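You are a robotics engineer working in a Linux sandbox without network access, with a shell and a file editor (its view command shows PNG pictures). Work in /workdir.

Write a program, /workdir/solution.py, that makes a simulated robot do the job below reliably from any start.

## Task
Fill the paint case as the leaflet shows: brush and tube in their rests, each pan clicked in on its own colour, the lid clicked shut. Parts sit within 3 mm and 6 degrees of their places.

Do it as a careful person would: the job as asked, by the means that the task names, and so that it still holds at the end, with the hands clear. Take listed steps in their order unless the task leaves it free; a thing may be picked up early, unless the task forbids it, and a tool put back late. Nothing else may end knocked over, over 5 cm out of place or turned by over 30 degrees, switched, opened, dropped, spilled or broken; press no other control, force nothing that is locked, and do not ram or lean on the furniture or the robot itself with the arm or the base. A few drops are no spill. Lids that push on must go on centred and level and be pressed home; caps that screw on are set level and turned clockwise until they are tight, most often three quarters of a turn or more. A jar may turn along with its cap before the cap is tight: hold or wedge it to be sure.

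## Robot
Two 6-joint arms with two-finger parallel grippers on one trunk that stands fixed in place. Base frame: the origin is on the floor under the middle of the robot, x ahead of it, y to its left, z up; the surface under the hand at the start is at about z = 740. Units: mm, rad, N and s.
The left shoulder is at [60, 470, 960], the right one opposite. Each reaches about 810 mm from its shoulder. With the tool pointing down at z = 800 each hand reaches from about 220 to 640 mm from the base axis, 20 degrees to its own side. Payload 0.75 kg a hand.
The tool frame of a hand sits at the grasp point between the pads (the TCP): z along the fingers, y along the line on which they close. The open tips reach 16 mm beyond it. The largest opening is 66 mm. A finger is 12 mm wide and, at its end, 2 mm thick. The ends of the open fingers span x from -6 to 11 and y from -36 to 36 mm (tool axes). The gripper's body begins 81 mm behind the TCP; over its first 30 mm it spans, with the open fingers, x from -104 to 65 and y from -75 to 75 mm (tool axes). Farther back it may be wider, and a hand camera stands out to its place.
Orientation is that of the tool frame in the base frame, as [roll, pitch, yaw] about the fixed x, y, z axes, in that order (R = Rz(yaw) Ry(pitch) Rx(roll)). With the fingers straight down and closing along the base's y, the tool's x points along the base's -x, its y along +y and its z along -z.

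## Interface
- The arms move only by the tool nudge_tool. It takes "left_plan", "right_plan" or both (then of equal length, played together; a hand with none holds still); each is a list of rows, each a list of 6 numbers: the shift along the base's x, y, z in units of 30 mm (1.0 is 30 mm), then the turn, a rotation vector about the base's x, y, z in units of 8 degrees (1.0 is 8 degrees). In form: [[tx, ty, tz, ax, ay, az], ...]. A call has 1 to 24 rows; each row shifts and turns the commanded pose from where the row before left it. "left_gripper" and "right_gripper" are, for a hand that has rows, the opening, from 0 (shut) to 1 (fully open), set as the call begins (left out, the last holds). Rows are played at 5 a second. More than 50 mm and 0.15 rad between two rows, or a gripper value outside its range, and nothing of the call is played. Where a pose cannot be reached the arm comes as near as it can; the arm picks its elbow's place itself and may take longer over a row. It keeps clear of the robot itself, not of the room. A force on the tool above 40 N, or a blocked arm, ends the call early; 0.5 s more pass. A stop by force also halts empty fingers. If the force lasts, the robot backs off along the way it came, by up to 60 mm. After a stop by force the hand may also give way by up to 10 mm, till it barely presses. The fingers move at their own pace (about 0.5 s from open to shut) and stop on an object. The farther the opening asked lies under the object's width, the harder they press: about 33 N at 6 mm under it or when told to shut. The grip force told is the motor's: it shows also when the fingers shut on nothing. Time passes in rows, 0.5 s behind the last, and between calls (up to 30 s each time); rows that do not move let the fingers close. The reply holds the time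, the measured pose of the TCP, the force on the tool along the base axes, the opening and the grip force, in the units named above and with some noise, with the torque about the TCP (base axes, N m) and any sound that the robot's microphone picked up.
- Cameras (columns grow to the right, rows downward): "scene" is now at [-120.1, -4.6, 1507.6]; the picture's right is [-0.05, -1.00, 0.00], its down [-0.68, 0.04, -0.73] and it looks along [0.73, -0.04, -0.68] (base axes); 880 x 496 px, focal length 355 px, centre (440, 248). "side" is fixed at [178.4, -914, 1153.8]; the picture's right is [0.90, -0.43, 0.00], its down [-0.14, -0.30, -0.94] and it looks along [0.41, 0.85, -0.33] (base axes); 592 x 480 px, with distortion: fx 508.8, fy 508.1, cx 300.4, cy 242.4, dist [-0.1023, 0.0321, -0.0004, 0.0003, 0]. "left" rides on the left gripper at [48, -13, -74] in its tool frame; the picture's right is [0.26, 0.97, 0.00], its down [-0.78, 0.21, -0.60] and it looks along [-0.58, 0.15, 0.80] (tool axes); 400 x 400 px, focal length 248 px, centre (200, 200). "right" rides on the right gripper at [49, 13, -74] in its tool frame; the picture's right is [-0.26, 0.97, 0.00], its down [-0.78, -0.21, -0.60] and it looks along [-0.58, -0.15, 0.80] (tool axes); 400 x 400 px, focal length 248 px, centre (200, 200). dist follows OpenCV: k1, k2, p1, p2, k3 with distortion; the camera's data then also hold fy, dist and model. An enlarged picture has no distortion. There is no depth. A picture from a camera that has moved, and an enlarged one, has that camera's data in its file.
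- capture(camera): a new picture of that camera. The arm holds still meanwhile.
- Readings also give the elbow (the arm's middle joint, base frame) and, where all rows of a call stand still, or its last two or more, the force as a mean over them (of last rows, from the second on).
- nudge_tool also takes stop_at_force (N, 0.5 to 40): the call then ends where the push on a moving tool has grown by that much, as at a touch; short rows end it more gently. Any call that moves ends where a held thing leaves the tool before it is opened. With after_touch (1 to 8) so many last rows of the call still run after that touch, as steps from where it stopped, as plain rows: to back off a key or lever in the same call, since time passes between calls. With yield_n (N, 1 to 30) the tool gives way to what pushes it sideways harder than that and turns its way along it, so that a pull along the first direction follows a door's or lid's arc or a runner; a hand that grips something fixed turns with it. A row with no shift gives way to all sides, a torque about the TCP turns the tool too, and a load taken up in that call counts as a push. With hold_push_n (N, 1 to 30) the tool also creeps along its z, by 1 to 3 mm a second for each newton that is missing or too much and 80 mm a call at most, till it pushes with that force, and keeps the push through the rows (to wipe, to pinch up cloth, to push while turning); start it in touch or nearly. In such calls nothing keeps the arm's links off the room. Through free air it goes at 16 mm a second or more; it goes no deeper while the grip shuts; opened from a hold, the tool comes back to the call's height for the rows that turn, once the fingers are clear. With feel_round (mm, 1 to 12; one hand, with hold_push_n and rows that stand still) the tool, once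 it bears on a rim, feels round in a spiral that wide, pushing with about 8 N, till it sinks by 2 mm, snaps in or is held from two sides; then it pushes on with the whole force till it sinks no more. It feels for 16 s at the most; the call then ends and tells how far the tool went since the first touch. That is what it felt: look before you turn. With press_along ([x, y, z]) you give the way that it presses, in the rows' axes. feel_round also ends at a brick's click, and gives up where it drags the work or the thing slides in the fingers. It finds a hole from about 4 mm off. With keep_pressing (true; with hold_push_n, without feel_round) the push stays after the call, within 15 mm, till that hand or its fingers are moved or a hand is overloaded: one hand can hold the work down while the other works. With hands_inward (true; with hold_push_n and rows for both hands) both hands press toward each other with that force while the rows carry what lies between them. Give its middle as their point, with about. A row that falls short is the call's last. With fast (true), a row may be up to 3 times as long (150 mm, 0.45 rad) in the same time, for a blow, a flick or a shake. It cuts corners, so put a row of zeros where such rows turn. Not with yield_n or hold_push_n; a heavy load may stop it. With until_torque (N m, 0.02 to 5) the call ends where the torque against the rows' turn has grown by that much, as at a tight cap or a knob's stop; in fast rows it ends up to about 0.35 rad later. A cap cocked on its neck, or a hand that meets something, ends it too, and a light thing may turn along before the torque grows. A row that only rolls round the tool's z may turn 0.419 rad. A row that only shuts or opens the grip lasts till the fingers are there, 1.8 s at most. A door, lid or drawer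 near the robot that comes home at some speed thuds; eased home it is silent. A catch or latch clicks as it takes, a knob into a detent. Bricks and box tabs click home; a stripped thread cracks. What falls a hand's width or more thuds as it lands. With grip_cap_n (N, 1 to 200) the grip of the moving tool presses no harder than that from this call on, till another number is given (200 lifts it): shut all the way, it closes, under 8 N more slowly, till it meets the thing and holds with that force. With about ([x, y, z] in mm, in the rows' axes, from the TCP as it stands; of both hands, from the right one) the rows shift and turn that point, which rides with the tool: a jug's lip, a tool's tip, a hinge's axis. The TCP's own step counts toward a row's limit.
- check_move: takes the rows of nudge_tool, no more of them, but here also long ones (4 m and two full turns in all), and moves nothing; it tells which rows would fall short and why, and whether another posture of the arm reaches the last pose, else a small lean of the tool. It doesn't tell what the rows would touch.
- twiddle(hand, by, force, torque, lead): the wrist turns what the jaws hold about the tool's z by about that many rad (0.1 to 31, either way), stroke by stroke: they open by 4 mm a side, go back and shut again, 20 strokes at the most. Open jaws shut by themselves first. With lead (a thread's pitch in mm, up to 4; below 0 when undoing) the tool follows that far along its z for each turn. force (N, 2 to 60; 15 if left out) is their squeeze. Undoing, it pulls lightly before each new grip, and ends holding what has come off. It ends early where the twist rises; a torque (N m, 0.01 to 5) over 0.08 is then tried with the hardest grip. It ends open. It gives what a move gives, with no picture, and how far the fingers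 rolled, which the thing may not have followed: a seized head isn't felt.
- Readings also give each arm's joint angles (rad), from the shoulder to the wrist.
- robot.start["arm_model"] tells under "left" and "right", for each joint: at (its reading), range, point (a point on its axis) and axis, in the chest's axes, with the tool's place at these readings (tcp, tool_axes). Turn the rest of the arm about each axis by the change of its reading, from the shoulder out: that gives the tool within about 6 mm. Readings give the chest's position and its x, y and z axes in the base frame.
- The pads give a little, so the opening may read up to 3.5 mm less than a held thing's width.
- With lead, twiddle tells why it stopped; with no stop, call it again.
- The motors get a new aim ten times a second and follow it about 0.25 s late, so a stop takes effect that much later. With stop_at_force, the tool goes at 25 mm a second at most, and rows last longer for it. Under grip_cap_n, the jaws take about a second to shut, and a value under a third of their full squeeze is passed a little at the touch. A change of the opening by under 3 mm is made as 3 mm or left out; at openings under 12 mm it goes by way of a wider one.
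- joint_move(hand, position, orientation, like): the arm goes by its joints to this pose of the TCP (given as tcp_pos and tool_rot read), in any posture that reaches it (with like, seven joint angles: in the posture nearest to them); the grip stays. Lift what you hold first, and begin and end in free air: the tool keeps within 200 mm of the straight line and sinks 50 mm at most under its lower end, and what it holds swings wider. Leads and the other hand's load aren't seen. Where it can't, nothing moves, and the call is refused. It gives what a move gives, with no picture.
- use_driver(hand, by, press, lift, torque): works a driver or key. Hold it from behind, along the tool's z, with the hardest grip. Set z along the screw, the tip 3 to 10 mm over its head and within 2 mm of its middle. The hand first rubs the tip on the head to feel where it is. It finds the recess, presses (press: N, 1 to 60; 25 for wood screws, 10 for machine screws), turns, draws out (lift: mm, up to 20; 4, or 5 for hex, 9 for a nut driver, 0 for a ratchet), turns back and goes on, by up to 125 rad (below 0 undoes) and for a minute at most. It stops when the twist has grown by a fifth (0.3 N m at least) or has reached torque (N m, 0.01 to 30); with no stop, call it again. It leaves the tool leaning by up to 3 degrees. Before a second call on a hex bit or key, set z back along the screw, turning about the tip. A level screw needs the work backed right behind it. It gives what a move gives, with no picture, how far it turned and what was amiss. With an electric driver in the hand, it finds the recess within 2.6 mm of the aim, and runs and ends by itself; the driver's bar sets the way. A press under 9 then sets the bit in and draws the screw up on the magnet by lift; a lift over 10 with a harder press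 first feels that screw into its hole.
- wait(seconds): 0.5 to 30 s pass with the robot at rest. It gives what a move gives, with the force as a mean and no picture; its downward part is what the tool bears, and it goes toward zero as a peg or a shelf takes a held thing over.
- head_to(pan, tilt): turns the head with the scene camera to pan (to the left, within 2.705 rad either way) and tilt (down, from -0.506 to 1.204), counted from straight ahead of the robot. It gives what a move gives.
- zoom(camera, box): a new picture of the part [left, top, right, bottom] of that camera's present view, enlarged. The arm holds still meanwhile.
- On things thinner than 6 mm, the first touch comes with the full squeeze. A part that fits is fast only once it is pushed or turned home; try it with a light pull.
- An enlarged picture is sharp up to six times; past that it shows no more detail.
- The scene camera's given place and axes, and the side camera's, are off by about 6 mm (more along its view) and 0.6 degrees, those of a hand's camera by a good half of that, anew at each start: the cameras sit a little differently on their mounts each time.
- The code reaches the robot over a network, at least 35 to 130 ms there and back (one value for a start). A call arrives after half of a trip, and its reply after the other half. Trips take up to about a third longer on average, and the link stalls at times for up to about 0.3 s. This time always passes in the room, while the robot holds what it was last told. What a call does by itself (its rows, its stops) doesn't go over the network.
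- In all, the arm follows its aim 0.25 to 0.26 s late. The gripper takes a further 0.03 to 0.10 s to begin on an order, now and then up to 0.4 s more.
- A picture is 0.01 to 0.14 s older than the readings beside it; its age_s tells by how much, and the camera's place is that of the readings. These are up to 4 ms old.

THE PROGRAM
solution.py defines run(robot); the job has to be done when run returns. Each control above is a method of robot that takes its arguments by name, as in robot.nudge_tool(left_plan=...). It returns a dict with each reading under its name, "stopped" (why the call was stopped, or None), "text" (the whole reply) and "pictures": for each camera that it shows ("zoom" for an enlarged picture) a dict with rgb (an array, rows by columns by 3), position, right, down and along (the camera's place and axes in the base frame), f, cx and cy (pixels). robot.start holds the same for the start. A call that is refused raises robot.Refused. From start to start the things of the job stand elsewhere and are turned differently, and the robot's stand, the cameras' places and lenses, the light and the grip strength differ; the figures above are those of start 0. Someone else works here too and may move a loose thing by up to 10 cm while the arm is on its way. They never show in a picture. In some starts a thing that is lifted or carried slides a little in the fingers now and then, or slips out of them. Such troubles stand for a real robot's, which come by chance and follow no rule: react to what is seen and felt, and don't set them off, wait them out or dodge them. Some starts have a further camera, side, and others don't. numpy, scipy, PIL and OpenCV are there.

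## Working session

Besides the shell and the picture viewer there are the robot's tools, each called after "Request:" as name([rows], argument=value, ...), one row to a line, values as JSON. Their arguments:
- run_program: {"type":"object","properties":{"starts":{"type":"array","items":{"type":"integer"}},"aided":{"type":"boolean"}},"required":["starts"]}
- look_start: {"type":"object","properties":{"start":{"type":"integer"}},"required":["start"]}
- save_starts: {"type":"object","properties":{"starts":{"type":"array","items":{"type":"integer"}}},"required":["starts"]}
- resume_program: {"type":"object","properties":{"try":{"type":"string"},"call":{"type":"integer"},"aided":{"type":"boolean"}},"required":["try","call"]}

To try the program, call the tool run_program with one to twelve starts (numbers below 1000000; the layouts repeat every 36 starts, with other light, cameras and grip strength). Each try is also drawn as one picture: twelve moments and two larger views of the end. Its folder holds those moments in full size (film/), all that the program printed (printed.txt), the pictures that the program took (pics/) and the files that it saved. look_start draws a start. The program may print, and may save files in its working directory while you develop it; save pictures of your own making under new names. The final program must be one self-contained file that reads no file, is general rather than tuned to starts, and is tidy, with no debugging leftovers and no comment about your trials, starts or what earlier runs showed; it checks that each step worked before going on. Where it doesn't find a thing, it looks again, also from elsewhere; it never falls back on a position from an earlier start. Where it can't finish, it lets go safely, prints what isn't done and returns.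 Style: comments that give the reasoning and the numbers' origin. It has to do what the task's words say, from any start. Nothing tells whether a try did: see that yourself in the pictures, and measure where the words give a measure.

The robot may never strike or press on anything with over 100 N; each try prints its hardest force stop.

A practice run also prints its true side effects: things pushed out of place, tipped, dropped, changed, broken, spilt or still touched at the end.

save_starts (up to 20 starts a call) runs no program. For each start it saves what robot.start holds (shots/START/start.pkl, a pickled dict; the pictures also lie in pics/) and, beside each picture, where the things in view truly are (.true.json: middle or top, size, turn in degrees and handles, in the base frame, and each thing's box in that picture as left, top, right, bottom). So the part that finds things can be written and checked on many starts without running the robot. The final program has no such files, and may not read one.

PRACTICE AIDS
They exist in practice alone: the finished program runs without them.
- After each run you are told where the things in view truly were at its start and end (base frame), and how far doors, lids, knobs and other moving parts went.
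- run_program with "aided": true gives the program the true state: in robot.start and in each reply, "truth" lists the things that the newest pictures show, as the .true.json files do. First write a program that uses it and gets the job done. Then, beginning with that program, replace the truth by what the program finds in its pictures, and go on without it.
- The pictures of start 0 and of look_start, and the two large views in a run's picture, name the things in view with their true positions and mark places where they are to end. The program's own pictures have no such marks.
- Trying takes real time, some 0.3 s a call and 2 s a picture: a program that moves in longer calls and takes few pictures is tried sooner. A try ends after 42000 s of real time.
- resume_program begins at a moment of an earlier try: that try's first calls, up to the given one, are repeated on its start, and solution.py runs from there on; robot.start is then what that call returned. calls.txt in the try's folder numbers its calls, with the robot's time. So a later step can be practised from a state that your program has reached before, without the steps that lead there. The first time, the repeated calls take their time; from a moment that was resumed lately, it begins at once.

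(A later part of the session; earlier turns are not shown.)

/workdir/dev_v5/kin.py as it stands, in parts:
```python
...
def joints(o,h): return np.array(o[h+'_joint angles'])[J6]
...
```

```bash
cd /workdir/runs; sed -n '14,24p;54,106p' 029_start71/log.txt | cut -c1-200
```

```text
21  calib 0.4 [array([-12.6,   4.1,  -0.7,  -0.9,   1.4,  27.8]), array([-12. ,  -0. ,  -2.5,   5.9, -38.9, -25.6])] [538.5 -44.1] [534.0, -49.0, 747.0]
23  spot case score 0.64 (array([538. , -43.7, 745.9]), np.float64(1.0), 149) [534.0, -49.0, 747.0]
23  calib 0.6 [array([-12.3,   4.4,  -1.2,  -1.3,   1.5,  29.5]), array([-11.8,  -0.9,  -0.8,   6.4, -41.2, -24.5])] [538.5 -44.2] [534.0, -49.0, 747.0]
23  calib 0.6 [array([-12.3,   4.4,  -1.2,  -1.3,   1.5,  29.5]), array([-11.8,  -0.9,  -0.8,   6.4, -41.2, -24.5])] [538.5 -44.2] [534.0, -49.0, 747.0]
23  slide ('right', array([-73. ,  -0.5,   2.7]), array([340.,  -6., 746.]), 85)
26  locate case KNOWN share 0.00 n 0 moved [ 4.4  8.8 -0.1] [-0.  -0.  -3.2] at [532.4 -36.5 745.9] 62.0 true ([448.0, -24.0, 747.0], 62.0, 0)
26 ## 26 Setback: the case is not where it was.
27  grip right 66.0 -> 66.0 F [ 0.8  1.1 -0.8]
32 == survey {'tray': [555, -355], 'tube': [527, 299], 'brush': [650, 314], 'red': [442, 253], 'yellow': [514, 349], 'orange': [586, -263], 'blue': [462, -252], 'purple': [598, 253], 'pink': [558, 205
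32    off {'tube': 8, 'brush': 10, 'red': 9, 'yellow': 9, 'orange': 6, 'blue': 5, 'purple': 9, 'pink': 9, 'green': 10, 'teal': 9, 'brown': 6, 'grey': 7, 'white': 9, 'black': 8, 'lid': 7, 'case': 6}
32  slide ('left', array([44.5, -0.7,  3.2]), array([340.,  -6., 746.]), 92)
77 == put_in tube t 150.7
77  move left 0.5 25 None [347.5  89.4 755. ]
81  locate tube LYING share 0.84 n 74 moved [ 3.4 -0.5 -2.4] [0.  0.  0.2] at [522.9 298.1 750. ] -173.5 true ([524.0, 291.0, 751.0], -174.0, 0)
81  move left 4.5 25 None [347.5  89.4 755. ]
84  locate tube ENDWISE share 0.74 n 83 moved [-0.5  0.3 -1.5] [ 0.  -0.1 -0.2] at [523.4 297.9 749.3] -173.7 true ([524.0, 291.0, 751.0], -174.0, 0)
84  move left 4.5 25 None [347.5  89.4 755. ]
88  settle left 1.2 [ 1.  -0.2  0.5] F [ 0.9  0.4 -0.2] lean 0 at [523.4 297.9 761.9]
89  settle left 0.4 [ 0.  -0.  -0.4] F [-1.6  0.7  0.4] lean 0 at [523.4 297.9 745.9]
90  grip left 0 -> 13.0 F [-1.9  0.8 -0.3]
93  locate case KNOWN share 0.86 n 73 moved [-0.5  1.3  0.7] [-0.1  0.1 -0.1] at [336.6   6.4 746.7] 83.3 true ([335.0, 3.0, 747.0], 83.0, 0)
99  settle left 0.9 [ 0.1 -0.9 -0. ] F [ 1.  -0.7 -0.2] lean 0 at [346.2  88.8 759.3]
105  settle left 2.9 [ 0.9 -2.1  1.8] F [-0.5  0.2  3.3] lean 0 at [346.2  88.8 750.8]
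105  lower tube True [ 0.9 -2.1  2.3] [-0.5  0.2  3.3]
106  grip left 21 -> 20.9 F [-0.9 -0.9  0.7]
110  locate tube KNOWN share 0.87 n 77 moved [-2.1 -0.5 -0.2] [-0.  -0.   0.1] at [346.5  87.  755.2] 83.4 true ([345.0, 83.0, 755.0], 83.0, 0)
110  locate case KNOWN share 1.00 n 132 moved [ 0.7 -0.2  0.2] [0.  0.  0.1] at [336.9   7.  746.2] 83.4 true ([335.0, 3.0, 747.0], 83.0, 0)
110  inspect tube 0.94 miss [-2.8 -0.4  0. ] true (array([-2.7, -0.2,  0. ]), 0)
110 == put_in tube t 210.7
110  move left 1.5 25 None [346.5  89.8 755.2]
112  locate tube LYING share 0.88 n 78 moved [-0.  -0.  -0.2] [-0.  -0.  -0.1] at [346.5  86.9 755. ] 83.3 true ([345.0, 83.0, 755.0], 83.0, 0)
112  locate case KNOWN share 0.98 n 131 moved [0.  0.1 0.3] [ 0.  0. -0.] at [336.8   7.  746.3] 83.4 true ([335.0, 3.0, 747.0], 83.0, 0)
112  move left 1.9 25 None [346.4  89.8 755.3]
115  locate case KNOWN share 0.92 n 168 moved [-0.3  0.4  0.4] [0.  0.2 0. ] at [336.3   6.8 746.4] 83.4 true ([335.0, 3.0, 747.0], 83.0, 0)
115  move left 2.9 25 None [345.9  89.5 755.1]
118  settle left 1.4 [ 0.4 -1.2 -0.5] F [ 0.9 -1.3 -1.4] lean 15 at [346.4  89.9 766.5]
124  settle left 2.0 [ 1.4 -1.4  0. ] F [-0.9  1.2 -0.9] lean 15 at [345.9  85.7 751.1]
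125  grip left 0 -> 13.0 F [-1.6  1.7 -0.1]
127  locate case KNOWN share 0.85 n 94 moved [-0.9 -0.6  0.4] [-0.1  0.1 -0.1] at [336.8   5.8 746.4] 83.3 true ([335.0, 2.0, 747.0], 83.0, 0)
130  settle left 0.6 [ 0.1 -0.2 -0.5] F [ 0.7 -0.2 -0.8] lean 15 at [346.1  85.8 760.6]
136  settle left 1.3 [ 0.6 -1.  -0.5] F [ 0.3  0.  -0.7] lean 15 at [346.1  85.8 752.1]
136  lower tube True [ 0.6 -1.  -0. ] [ 0.3  0.  -0.7]
137  grip left 21 -> 20.9 F [-2.7  1.7 -1. ]
141  locate tube KNOWN share 0.89 n 79 moved [-1.5  0.  -0.1] [-0.  -0.   0.1] at [346.3  87.1 755.2] 83.4 true ([345.0, 83.0, 755.0], 83.0, 0)
141  locate case KNOWN share 1.00 n 134 moved [ 0.6 -0.1  0.2] [ 0.  0. -0.] at [336.9   6.3 746.2] 83.3 true ([335.0, 2.0, 747.0], 83.0, 0)
141  inspect tube 0.67 miss [-2.   0.2 -0. ] true (array([-1.7, -0.1,  0. ]), 0)
141 == put_in tube t 260.2
141  move left 1.4 25 None [346.7  89.  755.2]
143  locate tube LYING share 0.89 n 79 moved [ 0.   0.  -0.2] [-0. -0.  0.] at [346.3  87.1 755. ] 83.4 true ([345.0, 83.0, 755.0], 83.0, 0)
143  locate case KNOWN share 0.99 n 129 moved [0.  0.  0.1] [ 0.  0. -0.] at [336.9   6.3 746.1] 83.3 true ([335.0, 2.0, 747.0], 83.0, 0)
143  move left 1.2 25 None [346.6  89.1 755.1]
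146  locate case KNOWN share 0.95 n 174 moved [-0.3  0.   0.8] [0.  0.2 0. ] at [336.8   6.  746.8] 83.3 true ([335.0, 2.0, 747.0], 83.0, 0)
146  move left 2.1 25 None [346.5  88.8 755.5]
152  settle left 2.5 [ 0.8 -2.3  0.8] F [-0.1 -1.  -0.6] lean 8 at [346.3  88.5 767. ]
157  settle left 1.2 [ 0.4 -0.4 -1.1] F [ 0.2 -0.2 -0.5] lean 8 at [346.1  86.2 751.1]
158  grip left 0 -> 13.0 F [-0.4  1.4  0.3]
160  locate case KNOWN share 0.87 n 89 moved [-0.1  0.3  0.5] [-0.1  0.1  0.1] at [336.5   6.  746.5] 83.4 true ([335.0, 2.0, 747.0], 83.0, 0)
162  settle left 0.5 [ 0.4  0.1 -0.2] F [-0.5  0.2 -1. ] lean 8 at [345.9  87.3 759.2]
168  settle left 1.5 [ 1.  -1.2  0. ] F [ 0.9 -0.5 -1. ] lean 8 at [345.9  87.3 750.7]
168  lower tube True [ 1.  -1.2  0.5] [ 0.9 -0.5 -1. ]
169  grip left 21 -> 20.9 F [ 0.7  0.  -0.1]
173  locate tube KNOWN share 0.90 n 80 moved [-0.9 -0.5 -0.1] [-0.  0. -0.] at [346.4  87.8 755.3] 83.4 true ([345.0, 84.0, 755.0], 83.0, 0)
173  locate case KNOWN share 1.00 n 135 moved [ 0.5 -0.2  0.3] [0. 0. 0.] at [336.7   6.4 746.3] 83.4 true ([335.0, 2.0, 747.0], 83.0, 0)
173  inspect tube 0.46 miss [-1.3 -0.3  0. ] true (array([-0.7,  0.1,  0. ]), 0)
```

```bash
cd /workdir/runs; awk '$1>=28 && $1<=40' 029_start70/log.txt | cut -c1-200; echo; awk '$1>=775 && $1<=812' 029_start70/log.txt | cut -c1-200; echo;  awk '$1>=898 && $1<=935' 029_start70/log.txt | cut -c1-200
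```

```text
31  settle left 1.1 [ 0.1  0.3 -1.1] F [ 4.8 -4.9 -0.9] lean 20 at [497.4  26.1 765.1]
37  FAR left [ 2.7 -0.8  6.6] room 0.14 [-4.7  5.4  0.7]
37  settle left 7.2 [ 2.7 -0.8  6.6] F [-4.7  5.4  0.7] lean 20 at [497.8  20.6 750. ]
37 ## 37 Setback: something is in the fingers' way.
38  grip left 21.0 -> 21.1 F [-0.3  0.9 -0.3]

776   press 3 [-0.6 -0.4  0.9] [-1.1 -1.4  5. ] 28.4
777   press 7 [-0.8 -0.7  0.8] [ 2.   3.2 10.1] 28.4
778  lower brown True [-0.7 -1.1  2. ] [-2.  -2.8 -1.2]
779  grip right 37 -> 37.4 F [-0.1 -0.8 -1. ]
781  locate brown KNOWN share 0.86 n 70 moved [ 0.3  0.  -0.5] [ 0.  -0.1 -0.1] at [388.2  45.5 754.1] -143.7 true ([387.0, 47.0, 755.0], 114.0, 0)
781  locate case KNOWN share 0.93 n 189 moved [ 0.3  0.2 -0.1] [-0.3  0.1 -0. ] at [394.3   5.2 745.9] -143.6 true ([393.0, 7.0, 747.0], -143.0, 0)
781  inspect brown 0.06 miss [-0.1 -0.2  1. ] true (array([-0.3,  0.4,  2. ]), 0)
782  settle right 1.5 [-1.1  0.8 -0.5] F [2.6 4.9 0.4] lean 14 at [390.8  49.2 771.3]
784   press 8 [-1.6 -0.3  0.3] [-0.1 -0.4 12.4] 0.0
785    REPLY nudge_tool None ['heard: snap']
785   press 11 [-1.7 -0.4 -0.7] [ 2.2  3.3 16.4] 0.0
786  push brown True
786 == put_in grey t 1475.7
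786  move right 3.4 41 None [327.1   0.3 753. ]
789  locate grey LYING share 0.93 n 75 moved [-1.8 -1.1 -1.4] [-0.1  0.   0. ] at [ 622.1 -198.   749.6] 10.2 true ([623.0, -193.0, 751.0], 82.0, 0)
789  move right 3.3 41 None [327.1   0.3 753. ]
793  settle right 1.4 [-0.2  0.   1.3] F [ 1.2  0.7 -0.8] lean 15 at [ 620.1 -201.2  768.2]
799  FAR right [ 2.3 -0.8  4.9] room 0.13 [ 1.3 -0.4  0.7]
799  settle right 5.5 [ 2.3 -0.8  4.9] F [ 1.3 -0.4  0.7] lean 15 at [ 622.1 -197.6  752.7]
799 ## 799 Setback: something is in the fingers' way.
800  grip right 48.0 -> 48.1 F [-3.  -0.4  0. ]
805 == survey {'tray': [535, 352], 'grey': [625, -196], 'white': [495, 249], 'black': [427, 284], 'lid': [536, -303], 'case': [394, 6]}
805    off {'grey': 4, 'white': 3, 'black': 4, 'lid': 4, 'case': 2}
805  slide None
805 == put_in grey t 1506.3
805  move right 3.2 41 None [327.1   0.6 753. ]
808  locate grey LYING share 0.98 n 79 moved [-3.5 -1.9 -0.6] [ 0.  -0.   0.2] at [ 621.8 -198.6  750.4] 4.3 true ([623.0, -193.0, 751.0], 82.0, 0)
808  move right 3.1 41 None [327.1   0.6 753. ]
811  settle right 1.2 [-1.2  0.2  0. ] F [ 2.9  0.9 -0.9] lean 20 at [ 617.7 -198.1  768.2]

902  locate lid LYING share 0.98 n 125 moved [-0.2 -1.8  0.5] [-0.1 -0.  -0.3] at [ 532.4 -303.   744.5] -175.6 true ([535.0, -299.0, 762.0], 5.0, 0)
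902  move right 0.4 24 None [395.7   5.3 746.2]
905  locate lid ENDWISE share 0.99 n 132 moved [ 0.8  0.  -1.5] [ 0.2 -0.  -0.2] at [ 531.6 -303.1  743. ] -175.8 true ([535.0, -299.0, 762.0], 5.0, 0)
905  move right 0.4 24 None [395.7   5.3 746.2]
906  settle right 0.5 [0.2 0.2 0.5] F [-0.3 -0.3  0.3] lean 8 at [ 529.9 -303.2  787. ]
910  settle right 1.3 [ 0.6 -1.1  0.4] F [1.6 1.6 0.4] lean 8 at [ 532.1 -303.1  771.2]
911  grip right 0 -> 13.1 F [ 0.2 -0.2  0.4]
912    REPLY nudge_tool stopped in row 6 (right hand): the held thing left the tool; the commanded pose is now the measured one ['stopped in row 6 (right hand): the held thing left the tool; the comma
912 ## 912 Setback: the right arm stopped: stopped in row 6 (right hand): the held thing left the tool; the commanded pose is now the measured one.
913  grip right 7.0 -> 5.9 F [-1.6 -0.3 -0.1]
914  FAR right [4.7 1.4 9.3] room 0.72 [-2.9 -1.1 -1.9]
915  FAR right [4.2 1.2 9.1] room 0.78 [-0.2 -0.4 -0.5]
918 == survey {'tray': [534, 352], 'lid': [535, -304], 'case': [395, 5]}
918    off {'lid': 4, 'case': 2}
918  slide None
921  locate tube KNOWN share 0.88 n 79 moved [-0.1  0.6 -0.2] [ 0.  -0.   0.1] at [328.6 -45.4 754.8] -143.2 true ([327.0, -44.0, 755.0], -143.0, 23)
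921  locate case KNOWN share 0.77 n 191 moved [0.1 0.5 0.5] [-0.1 -0.5 -0. ] at [395.2   4.4 746.5] -143.3 true ([394.0, 6.0, 747.0], -143.0, 0)
921  inspect tube 0.08 miss [-0.1  0.1 -1.3] true (array([ 0.3, -0.4,  0. ]), 23)
923  locate brush KNOWN share 0.89 n 102 moved [ 0.6 -1.3  0.2] [ 0.  -0.  -0.2] at [425.3  28.5 755.4] -143.5 true ([424.0, 29.0, 755.0], -143.0, 0)
923  locate case KNOWN share 0.86 n 240 moved [-0.8 -0.5 -0.1] [-0.3 -0.2  0.1] at [395.6   5.3 745.9] -143.2 true ([394.0, 6.0, 747.0], -143.0, 0)
923  inspect brush 0.54 miss [ 1.4 -0.8  0.6] true (array([ 1.2, -0.3,  0. ]), 0)
923 == put_in lid t 1711.1
923  move right 0.4 24 None [395.6   5.3 745.9]
928  locate lid LYING share 0.98 n 127 moved [3.9 0.1 1.4] [-0.  -0.  -0.5] at [ 530.8 -304.3  745.4] -175.6 true ([534.0, -300.0, 762.0], 5.0, 0)
928  move right 0.4 24 None [395.6   5.3 745.9]
931  locate lid ENDWISE share 1.00 n 131 moved [ 0.3 -0.2  0. ] [ 0.2  0.  -0. ] at [ 530.4 -304.1  745.4] -175.6 true ([534.0, -300.0, 762.0], 5.0, 0)
931  move right 0.4 24 None [395.6   5.3 745.9]
932  settle right 0.5 [ 0.2 -0.3 -0.4] F [-2.8 -1.4 -0.5] lean 8 at [ 528.7 -304.2  788.5]
```

```bash
cd /workdir/runs; echo "n side len q(6) wanted-change(6) residual(6) heading(6) held"; awk '($1>=100 && $1<=105)||($1>=119&&$1<=124)||($1>=131&&$1<=136)||($1>=147&&$1<=168){printf "%s %s %s | ch %s %s %s %s %s %s | res %s %s %s %s %s %s\n",$1,$2,$3,$10,$11,$12,$13,$14,$15,$16,$17,$18,$19,$20,$21}' 029_start71/joints.txt; cd ../dev; cat > t59.py <<'E'
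import glob,re,numpy as np,sys
for d in sorted(glob.glob('../runs/02[79]_start*')):
    J={}
    rows=[l.split() for l in open(d+'/joints.txt')]
    # runs of single-point follows
    runs=[];cur=0
    for r in rows:
        if r[2]=='1': cur+=1
        else:
            if cur: runs.append(cur)
            cur=0
    s=[float(m) for m in re.findall(r'settle \w+ ([\d.]+)',open(d+'/log.txt').read())]
    print(d[8:],len(s),'res pct',np.percentile(s,[50,90,100]),'>1.5:',sum(x>1.5 for x in s),'tries',np.bincount(runs)[1:])
E
python t59.py
```

```text
n side len q(6) wanted-change(6) residual(6) heading(6) held
100 left 4 | ch -1.0 15.4 4.6 0.1 -19.3 -2.0 | res 0.7 -2.2 -3.5 -0.0 0.7 1.6
101 left 1 | ch -0.7 2.2 3.5 0.0 -0.7 -1.6 | res -0.7 -2.8 -2.1 5.4 -1.4 -3.2
102 left 1 | ch 0.7 2.8 2.1 -5.4 1.4 3.2 | res 1.0 -1.6 -4.6 -1.8 -0.2 3.0
103 left 1 | ch -1.0 1.6 4.6 1.8 0.2 -3.0 | res 1.1 -1.4 -5.0 0.8 0.7 3.4
104 left 1 | ch -1.1 1.4 5.0 -0.8 -0.7 -3.4 | res 1.3 -0.8 -6.3 -1.0 7.1 2.7
105 left 1 | ch -1.3 0.8 6.3 1.0 -7.1 -2.7 | res 0.4 -1.3 -4.8 1.8 -0.2 -1.8
119 left 4 | ch 5.1 38.3 -9.1 12.8 -26.2 -15.0 | res 0.5 4.1 -6.2 1.1 -0.6 -0.7
120 left 1 | ch -0.5 -4.1 6.2 -1.1 0.6 0.7 | res 0.5 4.1 -6.6 -2.1 0.7 1.9
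121 left 1 | ch -0.5 -4.1 6.6 2.1 -0.7 -1.9 | res 0.7 4.0 -7.3 -3.0 0.5 -0.9
122 left 1 | ch -0.7 -4.0 7.3 3.0 -0.5 0.9 | res 1.1 3.3 -6.8 -3.3 0.8 6.5
123 left 1 | ch -1.1 -3.3 6.8 3.3 -0.8 -6.5 | res 0.4 3.3 -6.3 -1.5 -2.4 1.5
124 left 1 | ch -0.4 -3.3 6.3 1.5 2.4 -1.5 | res 0.9 3.0 -6.1 -4.4 -1.1 6.1
131 left 4 | ch -1.4 16.0 5.0 13.7 -22.3 -13.1 | res 0.8 4.7 -5.5 0.3 -5.1 0.5
132 left 1 | ch -0.8 -4.7 5.5 -0.3 5.1 -0.5 | res 1.2 3.8 -3.8 -0.2 -2.3 1.2
133 left 1 | ch -1.2 -3.8 3.8 0.2 2.3 -1.2 | res 0.8 4.6 -5.7 -1.3 -2.0 1.9
134 left 1 | ch -0.8 -4.6 5.7 1.3 2.0 -1.9 | res 0.7 3.7 -4.1 -0.2 -1.9 0.8
135 left 1 | ch -0.7 -3.7 4.1 0.2 1.9 -0.8 | res 1.1 2.7 -2.9 -1.7 -3.9 2.4
136 left 1 | ch -1.1 -2.7 2.9 1.7 3.9 -2.4 | res 1.1 3.1 -4.0 -2.0 -1.0 2.7
147 left 5 | ch -51.0 4.5 131.0 143.3 -223.5 -143.4 | res 1.8 3.0 -7.8 2.1 -0.5 -0.9
148 left 1 | ch -1.8 -3.0 7.8 -2.1 0.5 0.9 | res 1.9 2.9 -7.6 -1.1 1.2 0.4
149 left 1 | ch -1.9 -2.9 7.6 1.1 -1.2 -0.4 | res 2.3 2.5 -7.6 -0.9 -3.1 -1.3
150 left 1 | ch -2.3 -2.5 7.6 0.9 3.1 1.3 | res 1.8 1.4 -5.9 -0.9 1.2 -0.8
151 left 1 | ch -1.8 -1.4 5.9 0.9 -1.2 0.8 | res 1.0 1.2 -4.8 -4.1 -6.1 4.5
152 left 1 | ch -1.0 -1.2 4.8 4.1 6.1 -4.5 | res 1.7 2.2 -7.4 -0.0 1.2 -0.5
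153 left 4 | ch 1.9 35.3 1.6 4.2 -32.9 -2.2 | res 0.2 7.3 -3.3 1.3 2.1 -2.0
154 left 1 | ch -0.2 -7.3 3.3 -1.3 -2.1 2.0 | res 0.3 6.8 -3.9 1.2 -5.3 -3.7
155 left 1 | ch -0.3 -6.8 3.9 -1.2 5.3 3.7 | res 0.1 6.6 -5.4 1.5 3.6 -4.0
156 left 1 | ch -0.1 -6.6 5.4 -1.5 -3.6 4.0 | res 0.1 6.6 -5.8 -0.7 -1.1 4.6
157 left 1 | ch -0.1 -6.6 5.8 0.7 1.1 -4.6 | res 0.1 5.0 -5.5 -1.5 2.9 5.3
159 left 9 | ch -1.7 -53.2 3.8 -8.1 50.3 3.3 | res 1.2 3.8 -3.7 -2.7 -4.9 4.9
161 left 4 | ch -2.2 28.2 4.2 6.7 -25.6 -10.0 | res -0.7 -1.2 0.7 -0.5 -4.2 -2.4
162 left 1 | ch 0.7 1.2 -0.7 0.5 4.2 2.4 | res 0.5 0.3 0.1 -4.0 -1.8 5.0
163 left 4 | ch -0.5 17.8 0.8 6.7 -17.1 -8.9 | res -1.8 0.4 2.2 -0.4 -4.3 1.9
164 left 1 | ch 1.8 -0.4 -2.2 0.4 4.3 -1.9 | res -0.1 -0.3 -1.0 -0.3 -6.6 0.1
165 left 1 | ch 0.1 0.3 1.0 0.3 6.6 -0.1 | res 1.7 1.3 -2.4 -6.1 -2.0 7.9
166 left 1 | ch -1.7 -1.3 2.4 6.1 2.0 -7.9 | res 1.7 0.8 -0.7 -5.3 -6.0 7.3
167 left 1 | ch -1.7 -0.8 0.7 5.3 6.0 -7.3 | res 1.2 0.6 -0.7 -3.5 -4.1 5.5
168 left 1 | ch -1.2 -0.6 0.7 3.5 4.1 -5.5 | res 1.2 0.4 -0.4 -3.0 -6.9 5.1
027_start52 70 res pct [1.1 2.1 4.9] >1.5: 14 tries [25  6 18]
027_start57 69 res pct [1.2  2.16 8.1 ] >1.5: 18 tries [24  6 26]
027_start59 72 res pct [1.  1.6 5.7] >1.5: 9 tries [30 11 15]
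027_start60 73 res pct [1.1 1.8 2.6] >1.5: 12 tries [25 11 11]
027_start61 68 res pct [1.   1.63 4.5 ] >1.5: 9 tries [30 12 17]
027_start62 67 res pct [0.9 1.7 3.7] >1.5: 8 tries [28  8 11]
027_start63 68 res pct [1.   1.73 2.9 ] >1.5: 9 tries [27  6 12]
027_start64 70 res pct [1.   1.61 6.7 ] >1.5: 9 tries [28  8 13]
027_start65 65 res pct [1.1 2.1 8.1] >1.5: 20 tries [28  8 22]
027_start67 65 res pct [0.9  1.86 3.2 ] >1.5: 12 tries [31  7 13]
029_start60 69 res pct [0.9  1.62 2.1 ] >1.5: 9 tries [33  5  6  3  7]
029_start70 103 res pct [1.1  1.78 7.2 ] >1.5: 15 tries [49 15  6  3 22]
029_start71 90 res pct [1.   1.71 2.9 ] >1.5: 13 tries [32  6  6  3 21]
029_start72 83 res pct [1.   1.98 3.2 ] >1.5: 15 tries [32 10  4  9 17]
```

```bash
cd /workdir/dev; cat > t60.py <<'E'
import glob,re,numpy as np,sys
np.set_printoptions(precision=2,suppress=True,linewidth=160)
B=[];A=[];K=[]
for d in sorted(glob.glob('../runs/02[5-9]_start*')):
    rows=[l.split() for l in open(d+'/joints.txt')]; k=0; per=[]
    for r in rows:
        k=k+1 if r[2]=='1' else 0
        v=np.array(r[3:27],float)
        if k and abs(v[6:12]).max()>.01 and abs(v[6:9]).max()<10: B.append(-v[6:12]);A.append(v[12:18]);K.append(k)
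B,A,K=map(np.array,(B,A,K))
for k in (1,2,3):
    m=K==k; print(k,m.sum(),'slope',(B[m]*A[m]).sum(0)/(B[m]**2).sum(0),'sd before',B[m].std(0),'mean',B[m].mean(0),'after',A[m].std(0))
for j in (1,2):
    for lo,hi in((-10,-5),(-5,-3),(-3,-1.5),(-1.5,0),(0,1.5),(1.5,3),(3,5),(5,10)):
        for name,mk in(('first',K==1),('later',K>1)):
            m=(B[:,j]>=lo)&(B[:,j]<hi)&mk
            if m.sum(): print(j,(lo,hi),name,m.sum(),f'{B[m,j].mean():.1f} -> {A[m,j].mean():.1f} sd {A[m,j].std():.1f}',end=' | ')
        print()
E
python t60.py
```

```text
1 1487 slope [0.74 0.61 0.41 0.38 0.3  0.45] sd before [1.92 3.45 4.45 3.05 4.36 4.24] mean [ 0.26 -0.15 -1.33 -0.18  1.05  0.44] after [1.69 2.81 4.63 2.84 4.56 4.07]
2 1075 slope [0.8  0.68 0.51 0.4  0.3  0.55] sd before [1.9  3.2  4.34 2.74 4.38 4.11] mean [ 0.33  0.26 -1.03 -0.28  0.15  0.74] after [1.73 2.82 4.81 2.85 4.68 4.14]
3 786 slope [0.89 0.73 0.45 0.43 0.28 0.61] sd before [1.92 3.07 4.27 2.87 4.4  4.29] mean [ 0.39  0.4  -1.24 -0.11  0.39  0.66] after [1.85 2.86 4.7  2.87 4.58 4.24]
1 (-10, -5) first 124 -6.3 -> -3.7 sd 2.6 | 1 (-10, -5) later 114 -6.3 -> -4.3 sd 2.8 | 
1 (-5, -3) first 187 -3.9 -> -2.0 sd 2.2 | 1 (-5, -3) later 218 -3.9 -> -2.8 sd 2.1 | 
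1 (-3, -1.5) first 215 -2.3 -> -1.2 sd 1.8 | 1 (-3, -1.5) later 284 -2.2 -> -1.3 sd 2.0 | 
1 (-1.5, 0) first 242 -0.8 -> 0.0 sd 1.8 | 1 (-1.5, 0) later 426 -0.8 -> -0.1 sd 1.7 | 
1 (0, 1.5) first 218 0.7 -> 0.1 sd 1.4 | 1 (0, 1.5) later 478 0.7 -> 0.1 sd 1.2 | 
1 (1.5, 3) first 225 2.2 -> 1.3 sd 1.5 | 1 (1.5, 3) later 371 2.2 -> 1.4 sd 1.3 | 
1 (3, 5) first 167 3.9 -> 2.9 sd 1.4 | 1 (3, 5) later 328 3.8 -> 2.9 sd 1.7 | 
1 (5, 10) first 109 6.4 -> 4.3 sd 2.7 | 1 (5, 10) later 136 6.3 -> 4.9 sd 2.2 | 
2 (-10, -5) first 338 -7.0 -> -3.4 sd 4.9 | 2 (-10, -5) later 467 -6.9 -> -4.3 sd 4.5 | 
2 (-5, -3) first 224 -4.1 -> -1.8 sd 4.4 | 2 (-5, -3) later 359 -4.0 -> -2.0 sd 4.0 | 
2 (-3, -1.5) first 182 -2.3 -> -0.4 sd 3.7 | 2 (-3, -1.5) later 316 -2.3 -> -1.0 sd 3.8 | 
2 (-1.5, 0) first 182 -0.8 -> 0.7 sd 3.6 | 2 (-1.5, 0) later 302 -0.8 -> 0.4 sd 3.6 | 
2 (0, 1.5) first 159 0.7 -> -1.1 sd 4.0 | 2 (0, 1.5) later 293 0.7 -> -1.2 sd 4.0 | 
2 (1.5, 3) first 145 2.1 -> -0.1 sd 3.8 | 2 (1.5, 3) later 195 2.1 -> -0.0 sd 4.9 | 
2 (3, 5) first 114 3.9 -> 1.0 sd 3.8 | 2 (3, 5) later 185 3.8 -> 0.8 sd 4.4 | 
2 (5, 10) first 143 7.0 -> 2.6 sd 4.7 | 2 (5, 10) later 238 6.9 -> 2.5 sd 5.5 | 
```

```bash
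cd /workdir/runs; awk '$1>=335 && $1<=440' 029_start72/log.txt | grep -v "settle\|press\|   off" | cut -c1-190; echo; awk '$1>=538 && $1<=640' 029_start70/log.txt | grep -v "settle\|press\|   off\|search" | cut -c1-190
```

```text
336  grip left 42 -> 42.3 F [-0.1  1.2 -1.6]
338  grip left 0 -> 0.0 F [-1.4  3.2 -0.1]
338 ## DROP pink 0.96 [388.9 -39.6 781.6] ([382.0, -48.0, 761.0], 90)
338 338 Setback: drop pink.
339  grip left 7.0 -> 6.0 F [-1.4  2.5 -1. ]
344 == survey {'tray': [593, 269], 'pink': None, 'green': [627, 346], 'teal': [497, 344], 'brown': [547, -315], 'grey': [672, -304], 'white': [574, 183], 'black': [499, 193], 'lid': [578, -4
344  slide None
344 == put_in pink t 592.6
346  search pink 0.24 [588.   58.7 751. ]
346  spot pink score 0.24 None [382.0, -48.0, 761.0]
350  search pink 0.26 [304.5  58.7 751. ]
350  spot pink score 0.26 None [382.0, -48.0, 761.0]
354  search pink 0.23 [497.4 441.7 751. ]
354  spot pink score 0.23 None [382.0, -48.0, 761.0]
356  search pink 0.23 [433. 142. 751.]
356  spot pink score 0.23 None [382.0, -48.0, 761.0]
361  search pink 0.26 [721.2 -45.7 751. ]
361  spot pink score 0.26 None [382.0, -48.0, 761.0]
363  search pink 0.26 [489.1 -10.  751. ]
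363  spot pink score 0.26 None [382.0, -48.0, 761.0]
365  search pink 0.24 [ 662.8 -170.   751. ]
365  spot pink score 0.24 None [382.0, -48.0, 761.0]
367  search pink 0.26 [ 375.5 -194.7  751. ]
367  spot pink score 0.26 None [382.0, -48.0, 761.0]
367  search pink 0.24 [588.   58.7 751. ]
367  spot pink score 0.24 None [382.0, -48.0, 761.0]
367  search pink 0.26 [304.5  58.7 751. ]
367  spot pink score 0.26 None [382.0, -48.0, 761.0]
367  search pink 0.23 [497.4 441.7 751. ]
367  spot pink score 0.23 None [382.0, -48.0, 761.0]
367  search pink 0.23 [433. 142. 751.]
367  spot pink score 0.23 None [382.0, -48.0, 761.0]
367  search pink 0.26 [721.2 -45.7 751. ]
367  spot pink score 0.26 None [382.0, -48.0, 761.0]
367  search pink 0.26 [489.1 -10.  751. ]
367  spot pink score 0.26 None [382.0, -48.0, 761.0]
367  search pink 0.24 [ 662.8 -170.   751. ]
367  spot pink score 0.24 None [382.0, -48.0, 761.0]
367  search pink 0.26 [ 375.5 -194.7  751. ]
367  spot pink score 0.26 None [382.0, -48.0, 761.0]
367  search pink 0.72 [381.9 -51.8 751. ]
367  spot pink score 0.72 (array([383.5, -50.8, 750.5]), np.float64(0.59), 27) [382.0, -48.0, 761.0]
367  search pink 0.60 [383.1 -44.2 751. ]
367  spot pink score 0.60 (array([383.9, -47.7, 750.7]), np.float64(0.53), 23) [382.0, -48.0, 761.0]
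367  search pink 0.23 [497.4 441.7 751. ]
367  spot pink score 0.23 None [382.0, -48.0, 761.0]
367  search pink 0.26 [384.3 189.1 751. ]
367  spot pink score 0.26 None [382.0, -48.0, 761.0]
367  search pink 0.25 [570.3 110.3 751. ]
367  spot pink score 0.25 None [382.0, -48.0, 761.0]
367  search pink 0.65 [381.9 -47.2 751. ]
367  spot pink score 0.65 (array([384. , -46.4, 751.1]), np.float64(0.47), 25) [382.0, -48.0, 761.0]
367  search pink 0.24 [ 662.8 -170.   751. ]
367  spot pink score 0.24 None [382.0, -48.0, 761.0]
367  search pink 0.23 [303.4 -93.  751. ]
367  spot pink score 0.23 None [382.0, -48.0, 761.0]
367  move right 13.3 41 None [384.9 -45.6 753. ]
369  locate pink LYING share 0.47 n 37 moved [-7.4  1.7 -0.7] [ 0.  -0.   0.5] at [381.5 -43.5 749.9] -60.5 true ([382.0, -48.0, 761.0], -37.0, 90)
369  locate pink TUMBLED share 0.94 n 65 moved [-4.4 -0.2  9.4] [82.3 37.8 -0.3] at [381.3 -47.1 759.9] -36.4 true ([382.0, -48.0, 761.0], -37.0, 90)
369  locate case KNOWN share 0.86 n 179 moved [-0.9 -0.2 -0.1] [ 0.4 -0.  -0.1] at [376.4  -5.3 745.9] -139.4 true ([377.0, -7.0, 747.0], -139.0, 0)
369  move right 27.5 41 None [ 290. -230.  747.]
376  grip right 0 -> 28.5 F [-1.1 -1.1  0.3]
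376 ## 376 Setback: there is no way to carry the pink.
381  grip right 37 -> 37.5 F [-0.8  0.4 -1.1]
383  FAR right [-8.7 14.  11.6] room -0.09 [ 1.3  0.8 -1.3]
386 == survey {'tray': [593, 269], 'pink': [380, -48], 'green': [627, 346], 'teal': [496, 344], 'brown': [547, -315], 'grey': [672, -304], 'white': [574, 183], 'black': [499, 193], 'lid': [5
386  slide None
386 == put_in pink t 685.4
386  move left 27.0 41 None [290. 150. 747.]
389  locate pink LYING share 0.73 n 61 moved [-1.  -0.7  0.7] [-0.   0.1  0.2] at [380.4 -46.7 760.9] -36.3 true ([382.0, -47.0, 761.0], -38.0, 90)
389  locate case KNOWN share 0.75 n 137 moved [0.3 0.5 0.2] [ 0.1  0.1 -0.2] at [375.6  -6.3 746.2] -139.6 true ([377.0, -6.0, 747.0], -139.0, 0)
389  move left 30.6 37 None [290. 150. 747.]
399  grip left 0 -> 28.5 F [ 5.  -4.1  0.1]
403  grip left 37 -> 37.5 F [ 1.6 -1.4 -0.2]
404 == put_in pink t 734.8
404  move left 2.7 41 None [384.5 -46.  753.3]
407  locate pink LYING share 0.81 n 65 moved [ 0.4 -1.2  0. ] [ 0.   0.  -0.1] at [290.4 148.8 747. ] -0.1 true ([292.0, 149.0, 747.0], -49.0, 180)
407  move left 2.7 41 None [384.5 -46.  753.3]
410  grip left 0 -> 28.3 F [-0.9  0.6  0.1]
412  locate pink HELD share 0.85 n 63 moved [-1.8  0.2 -0. ] [-0.1  0.1  0. ] at [384.5 -46.1 782.5] -99.7 true ([385.0, -46.0, 782.0], -66.0, 180)
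412  locate case KNOWN share 0.86 n 109 moved [-0.5  0.4  1.3] [-0.1 -0.1 -0. ] at [376.2  -6.3 747.3] -139.6 true ([377.0, -6.0, 747.0], -139.0, 0)
422  lower pink True [-0.1  1.1 -0.1] [-1.9  3.   0.7]
423  grip left 37 -> 37.5 F [-2.4  2.7 -0.4]
425  locate pink KNOWN share 0.80 n 64 moved [-0.7 -0.9 -1.3] [-0. -0. -0.] at [385.1 -44.9 754.4] -139.6 true ([386.0, -46.0, 753.0], -66.0, 180)
425  locate case KNOWN share 0.85 n 130 moved [ 0.  -0.2  0.5] [-0.1 -0.2 -0.1] at [376.1  -6.1 746.5] -139.7 true ([377.0, -6.0, 747.0], -139.0, 0)
425  inspect pink 0.33 miss [-0.8 -0.6  0.9] true (array([0.4, 0.1, 0. ]), 180)
436  push pink False
436 == put_in pink t 783.9
436  move right 52.3 41 None [ 290.  -230.   754.8]

539  spot teal score 0.28 None [493.0, 200.0, 755.0]
541  spot teal score 0.46 (array([493.6, 205.2, 751. ]), np.float64(0.75), 24) [493.0, 200.0, 755.0]
543  spot teal score 0.23 None [493.0, 200.0, 755.0]
545  spot teal score 0.25 None [493.0, 200.0, 755.0]
545  spot teal score 0.54 (array([491.7, 202.4, 750.8]), np.float64(0.62), 23) [493.0, 200.0, 755.0]
545  spot teal score 0.44 (array([493.2, 204.7, 751. ]), np.float64(0.69), 22) [493.0, 200.0, 755.0]
545  spot teal score 0.27 None [493.0, 200.0, 755.0]
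545  spot teal score 0.61 (array([490.1, 198.1, 750.5]), np.float64(0.61), 20) [493.0, 200.0, 755.0]
545  spot teal score 0.28 None [493.0, 200.0, 755.0]
545  spot teal score 0.46 (array([493.6, 205.2, 751. ]), np.float64(0.75), 24) [493.0, 200.0, 755.0]
545  spot teal score 0.23 None [493.0, 200.0, 755.0]
545  spot teal score 0.25 None [493.0, 200.0, 755.0]
545  move left 23.2 41 [-0. -1.  0.] [442.6  93.5 753.1]
550  locate teal LYING share 0.35 n 30 moved [-0.7  6.7  0.1] [-0.   0.  -0.3] at [489.3 200.  751.1] 133.4 true ([493.0, 200.0, 755.0], -175.0, 90)
550  locate teal TUMBLED share 0.81 n 51 moved [-7.3  9.9 -7.2] [60.5 78.6  0.2] at [491.5 193.1 743.8] -162.1 true ([493.0, 200.0, 755.0], -175.0, 90)
550 ## 550 Setback: the teal is not where it was.
551  grip left 66.0 -> 65.7 F [ 0.3 -0.4 -0.8]
556 == survey {'tray': [530, 344], 'teal': [494, 197], 'brown': [487, -167], 'grey': [621, -196], 'white': [490, 250], 'black': [422, 284], 'lid': [532, -302], 'case': [389, 7]}
556  slide None
556 == put_in teal t 983.1
556  move left 10.5 41 None [442.6  93.5 753.1]
558  locate teal LYING share 0.43 n 36 moved [2.9 5.1 0.6] [-0.  -0.   0.2] at [488.8 198.5 751.6] 103.8 true ([493.0, 200.0, 755.0], -175.0, 90)
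558  locate teal TUMBLED share 0.79 n 54 moved [-0.8  5.8 -1. ] [18.3 91.5  1.1] at [489.  194.8 750. ] -161.9 true ([493.0, 200.0, 755.0], -175.0, 90)
558 ## 558 Setback: there is no way to take the teal.
559  grip left 66.0 -> 65.7 F [ 3.8 -2.2 -1.7]
564 == survey {'tray': [530, 344], 'teal': [494, 207], 'brown': [487, -167], 'grey': [621, -196], 'white': [490, 250], 'black': [422, 284], 'lid': [532, -302], 'case': [389, 8]}
564  slide None
564 == put_in teal t 1000.6
564  move left 27.2 41 [-0.4  0.9  0. ] [442.6  93.6 753.1]
567  locate teal LYING share 0.41 n 37 moved [-9.6  3.3 -1.1] [0.  0.  0.4] at [487.1 199.1 749.9] 68.5 true ([493.0, 200.0, 755.0], -175.0, 90)
567  locate teal TUMBLED share 0.93 n 71 moved [-8.6  3.3  0.9] [ 39.9 -76.9  -0.9] at [487.5 200.  751.9] 11.2 true ([493.0, 200.0, 755.0], -175.0, 90)
567 ## 567 Setback: there is no way to take the teal.
568  grip left 66.0 -> 65.7 F [-1.6  0.  -0.3]
573 == survey {'tray': [530, 344], 'teal': [495, 197], 'brown': [487, -167], 'grey': [621, -196], 'white': [490, 250], 'black': [422, 284], 'lid': [532, -302], 'case': [389, 7]}
574  fingers left [-1.3  0.7 -0.2] 0.68
575  fingers right [ 2.  -0.8  0.8] 0.64
577  spot case score 0.85 (array([388.9,   7.3, 747.4]), np.float64(0.95), 190) [392.0, 8.0, 747.0]
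577  calib 0.3 [array([ -2.2,   0.7,   2.8,  23.7,  -2.1, -24.4]), array([-0., -0.,  0., -0., -0.,  0.])] [392.    4.5] [392.0, 8.0, 747.0]
579  spot case score 0.74 (array([388.9,   1.9, 746.9]), np.float64(0.98), 194) [392.0, 8.0, 747.0]
579  calib 1.3 [array([-13.9,  -1.2,   5.4,  40.4,  -1.2, -52. ]), array([-0., -0., -0., -0.,  0.,  0.])] [391.1   5.4] [392.0, 8.0, 747.0]
581  spot case score 0.77 (array([390.8,   6.4, 745.9]), np.float64(0.94), 186) [392.0, 8.0, 747.0]
581  calib 1.5 [array([-15.3,   0.6,   2.2,  39. ,  -1. , -55.1]), array([ 0., -0.,  0.,  0., -0., -0.])] [392.2   5.5] [392.0, 8.0, 747.0]
585  spot case score 0.73 (array([401.4,  12.3, 747. ]), np.float64(0.89), 167) [392.0, 8.0, 747.0]
585  calib 1.5 [array([-19.3,  -0.4,   3.6,  38.8,  -0.6, -54.9]), array([ 29.6,  -2.9,   5.5, -50.4,  16.9, -17.7])] [393.8   7.3] [392.0, 8.0, 747.0]
587  spot case score 0.78 (array([392.9,   7.2, 746.3]), np.float64(0.96), 221) [392.0, 8.0, 747.0]
587  calib 1.4 [array([-18.7,  -0.9,   4.3,  38.8,  -0.5, -56.7]), array([ 32.2,  -1.9,   4.2, -54.8,  18.2, -18.5])] [393.4   7.3] [392.0, 8.0, 747.0]
589  spot case score 0.69 (array([393. ,   7.7, 746.3]), np.float64(0.95), 183) [392.0, 8.0, 747.0]
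589  calib 1.4 [array([-18.7,  -1.1,   4.6,  38.8,  -0.3, -58. ]), array([ 32.6,  -2.8,   5.9, -55.3,  16.5, -19.6])] [393.3   7.4] [392.0, 8.0, 747.0]
589  calib 1.4 [array([-18.7,  -1.1,   4.6,  38.8,  -0.3, -58. ]), array([ 32.6,  -2.8,   5.9, -55.3,  16.5, -19.6])] [393.3   7.4] [392.0, 8.0, 747.0]
589  slide None
589 == put_in teal t 1061.5
589  move left 10.5 41 None [447.3  93.4 753. ]
593  locate teal LYING share 0.49 n 41 moved [ 4.9  6.5 -2.1] [-0.  -0.  -0.1] at [492.5 199.8 748.6] 103.0 true ([493.0, 200.0, 755.0], -175.0, 90)
593  locate teal TUMBLED share 0.81 n 51 moved [-1.8  7.4 -6. ] [14.6 99.9 -0.4] at [493.2 193.1 744.8] -122.2 true ([493.0, 200.0, 755.0], -175.0, 90)
593 ## 593 Setback: there is no way to take the teal.
594  grip left 66.0 -> 65.7 F [ 2.9 -1.6 -0.2]
599 == survey {'tray': [534, 344], 'teal': [499, 197], 'brown': [491, -168], 'grey': [625, -196], 'white': [495, 249], 'black': [427, 284], 'lid': [536, -303], 'case': [393, 7]}
599  slide None
599 == put_in teal t 1082.6
599  move left 14.7 41 None [447.3  93.4 753.1]
602  locate teal LYING share 0.57 n 45 moved [-2.7 -3.7 -0.7] [ 0.   0.  -0.1] at [494.4 195.9 750.3] -44.8 true ([493.0, 200.0, 755.0], -175.0, 90)
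602  locate teal TUMBLED share 0.72 n 53 moved [-4.2 -2.8  1.7] [53.4 56.6 -1.9] at [493.9 197.5 752.7] -12.2 true ([493.0, 200.0, 755.0], -175.0, 90)
602  move left 16.3 41 None [447.3  93.4 753.1]
605  FAR left [-0.7  0.8 -6.7] room 0.01 [ 5.3 -5.8 -1.4]
609  FAR left [-1.3  0.2 -4.9] room 0.09 [ 0.1  0.3 -1.8]
612  grip left 0 -> 28.3 F [ 6.3 -5.9  1.4]
616  locate teal HELD share 0.31 n 24 moved [-2.4  0.1 -2.2] [-0.   0.1  0. ] at [448.4  94.  776.6] -83.0 true ([448.0, 88.0, 782.0], 15.0, 87)
616  locate teal SLID share 0.52 n 40 moved [14.1  0.8 -6.6] [ 0.   0.1 -0. ] at [451.2  77.6 772.2] -83.0 true ([448.0, 88.0, 782.0], 15.0, 87)
616  locate case KNOWN share 0.76 n 87 moved [-0.5 -0.6 -0.8] [ 0.1  0.  -0. ] at [393.3   8.2 745.2] -142.9 true ([392.0, 8.0, 747.0], -143.0, 0)
623  lower teal False [ 1.6 -0.4  4.5] [ 1.1 -0.7  0. ]
625  locate teal HELD share 0.22 n 17 moved [-1.3  0.1 -1.2] [-0.1  0.   0. ] at [448.1  95.6 778.4] -82.9 true ([447.0, 90.0, 783.0], 9.0, 90)
625  locate teal SLID share 0.48 n 38 moved [17.7  0.7 -9.1] [-0.  0. -0.] at [451.   76.8 770.5] -82.9 true ([447.0, 90.0, 783.0], 9.0, 90)
625  locate case KNOWN share 0.71 n 81 moved [-0.3  0.6 -1. ] [ 0.   0.1 -0.3] at [393.9   7.9 745. ] -143.2 true ([393.0, 8.0, 747.0], -143.0, 0)
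630  FAR left [ 2.6 -1.5  5. ] room 0.39 [0.4 0.2 2.2]
633  lower teal False [ 1.5 -0.   4.3] [ 2.4 -1.8 -1.2]
635  locate teal HELD share 0.35 n 26 moved [5.  0.8 1.1] [-0.   0.1  0. ] at [449.4  86.7 780.9] -93.4 true ([447.0, 88.0, 784.0], -3.0, 90)
635  locate teal SLID share 0.51 n 39 moved [14.2  1.  -5.9] [ 0.   0.1 -0. ] at [449.1  77.5 774. ] -93.4 true ([447.0, 88.0, 784.0], -3.0, 90)
635  locate case KNOWN share 0.73 n 85 moved [ 0.7  1.1 -1.3] [ 0.1  0.2 -0.4] at [394.    6.6 744.7] -143.6 true ([393.0, 7.0, 747.0], -143.0, 0)
```

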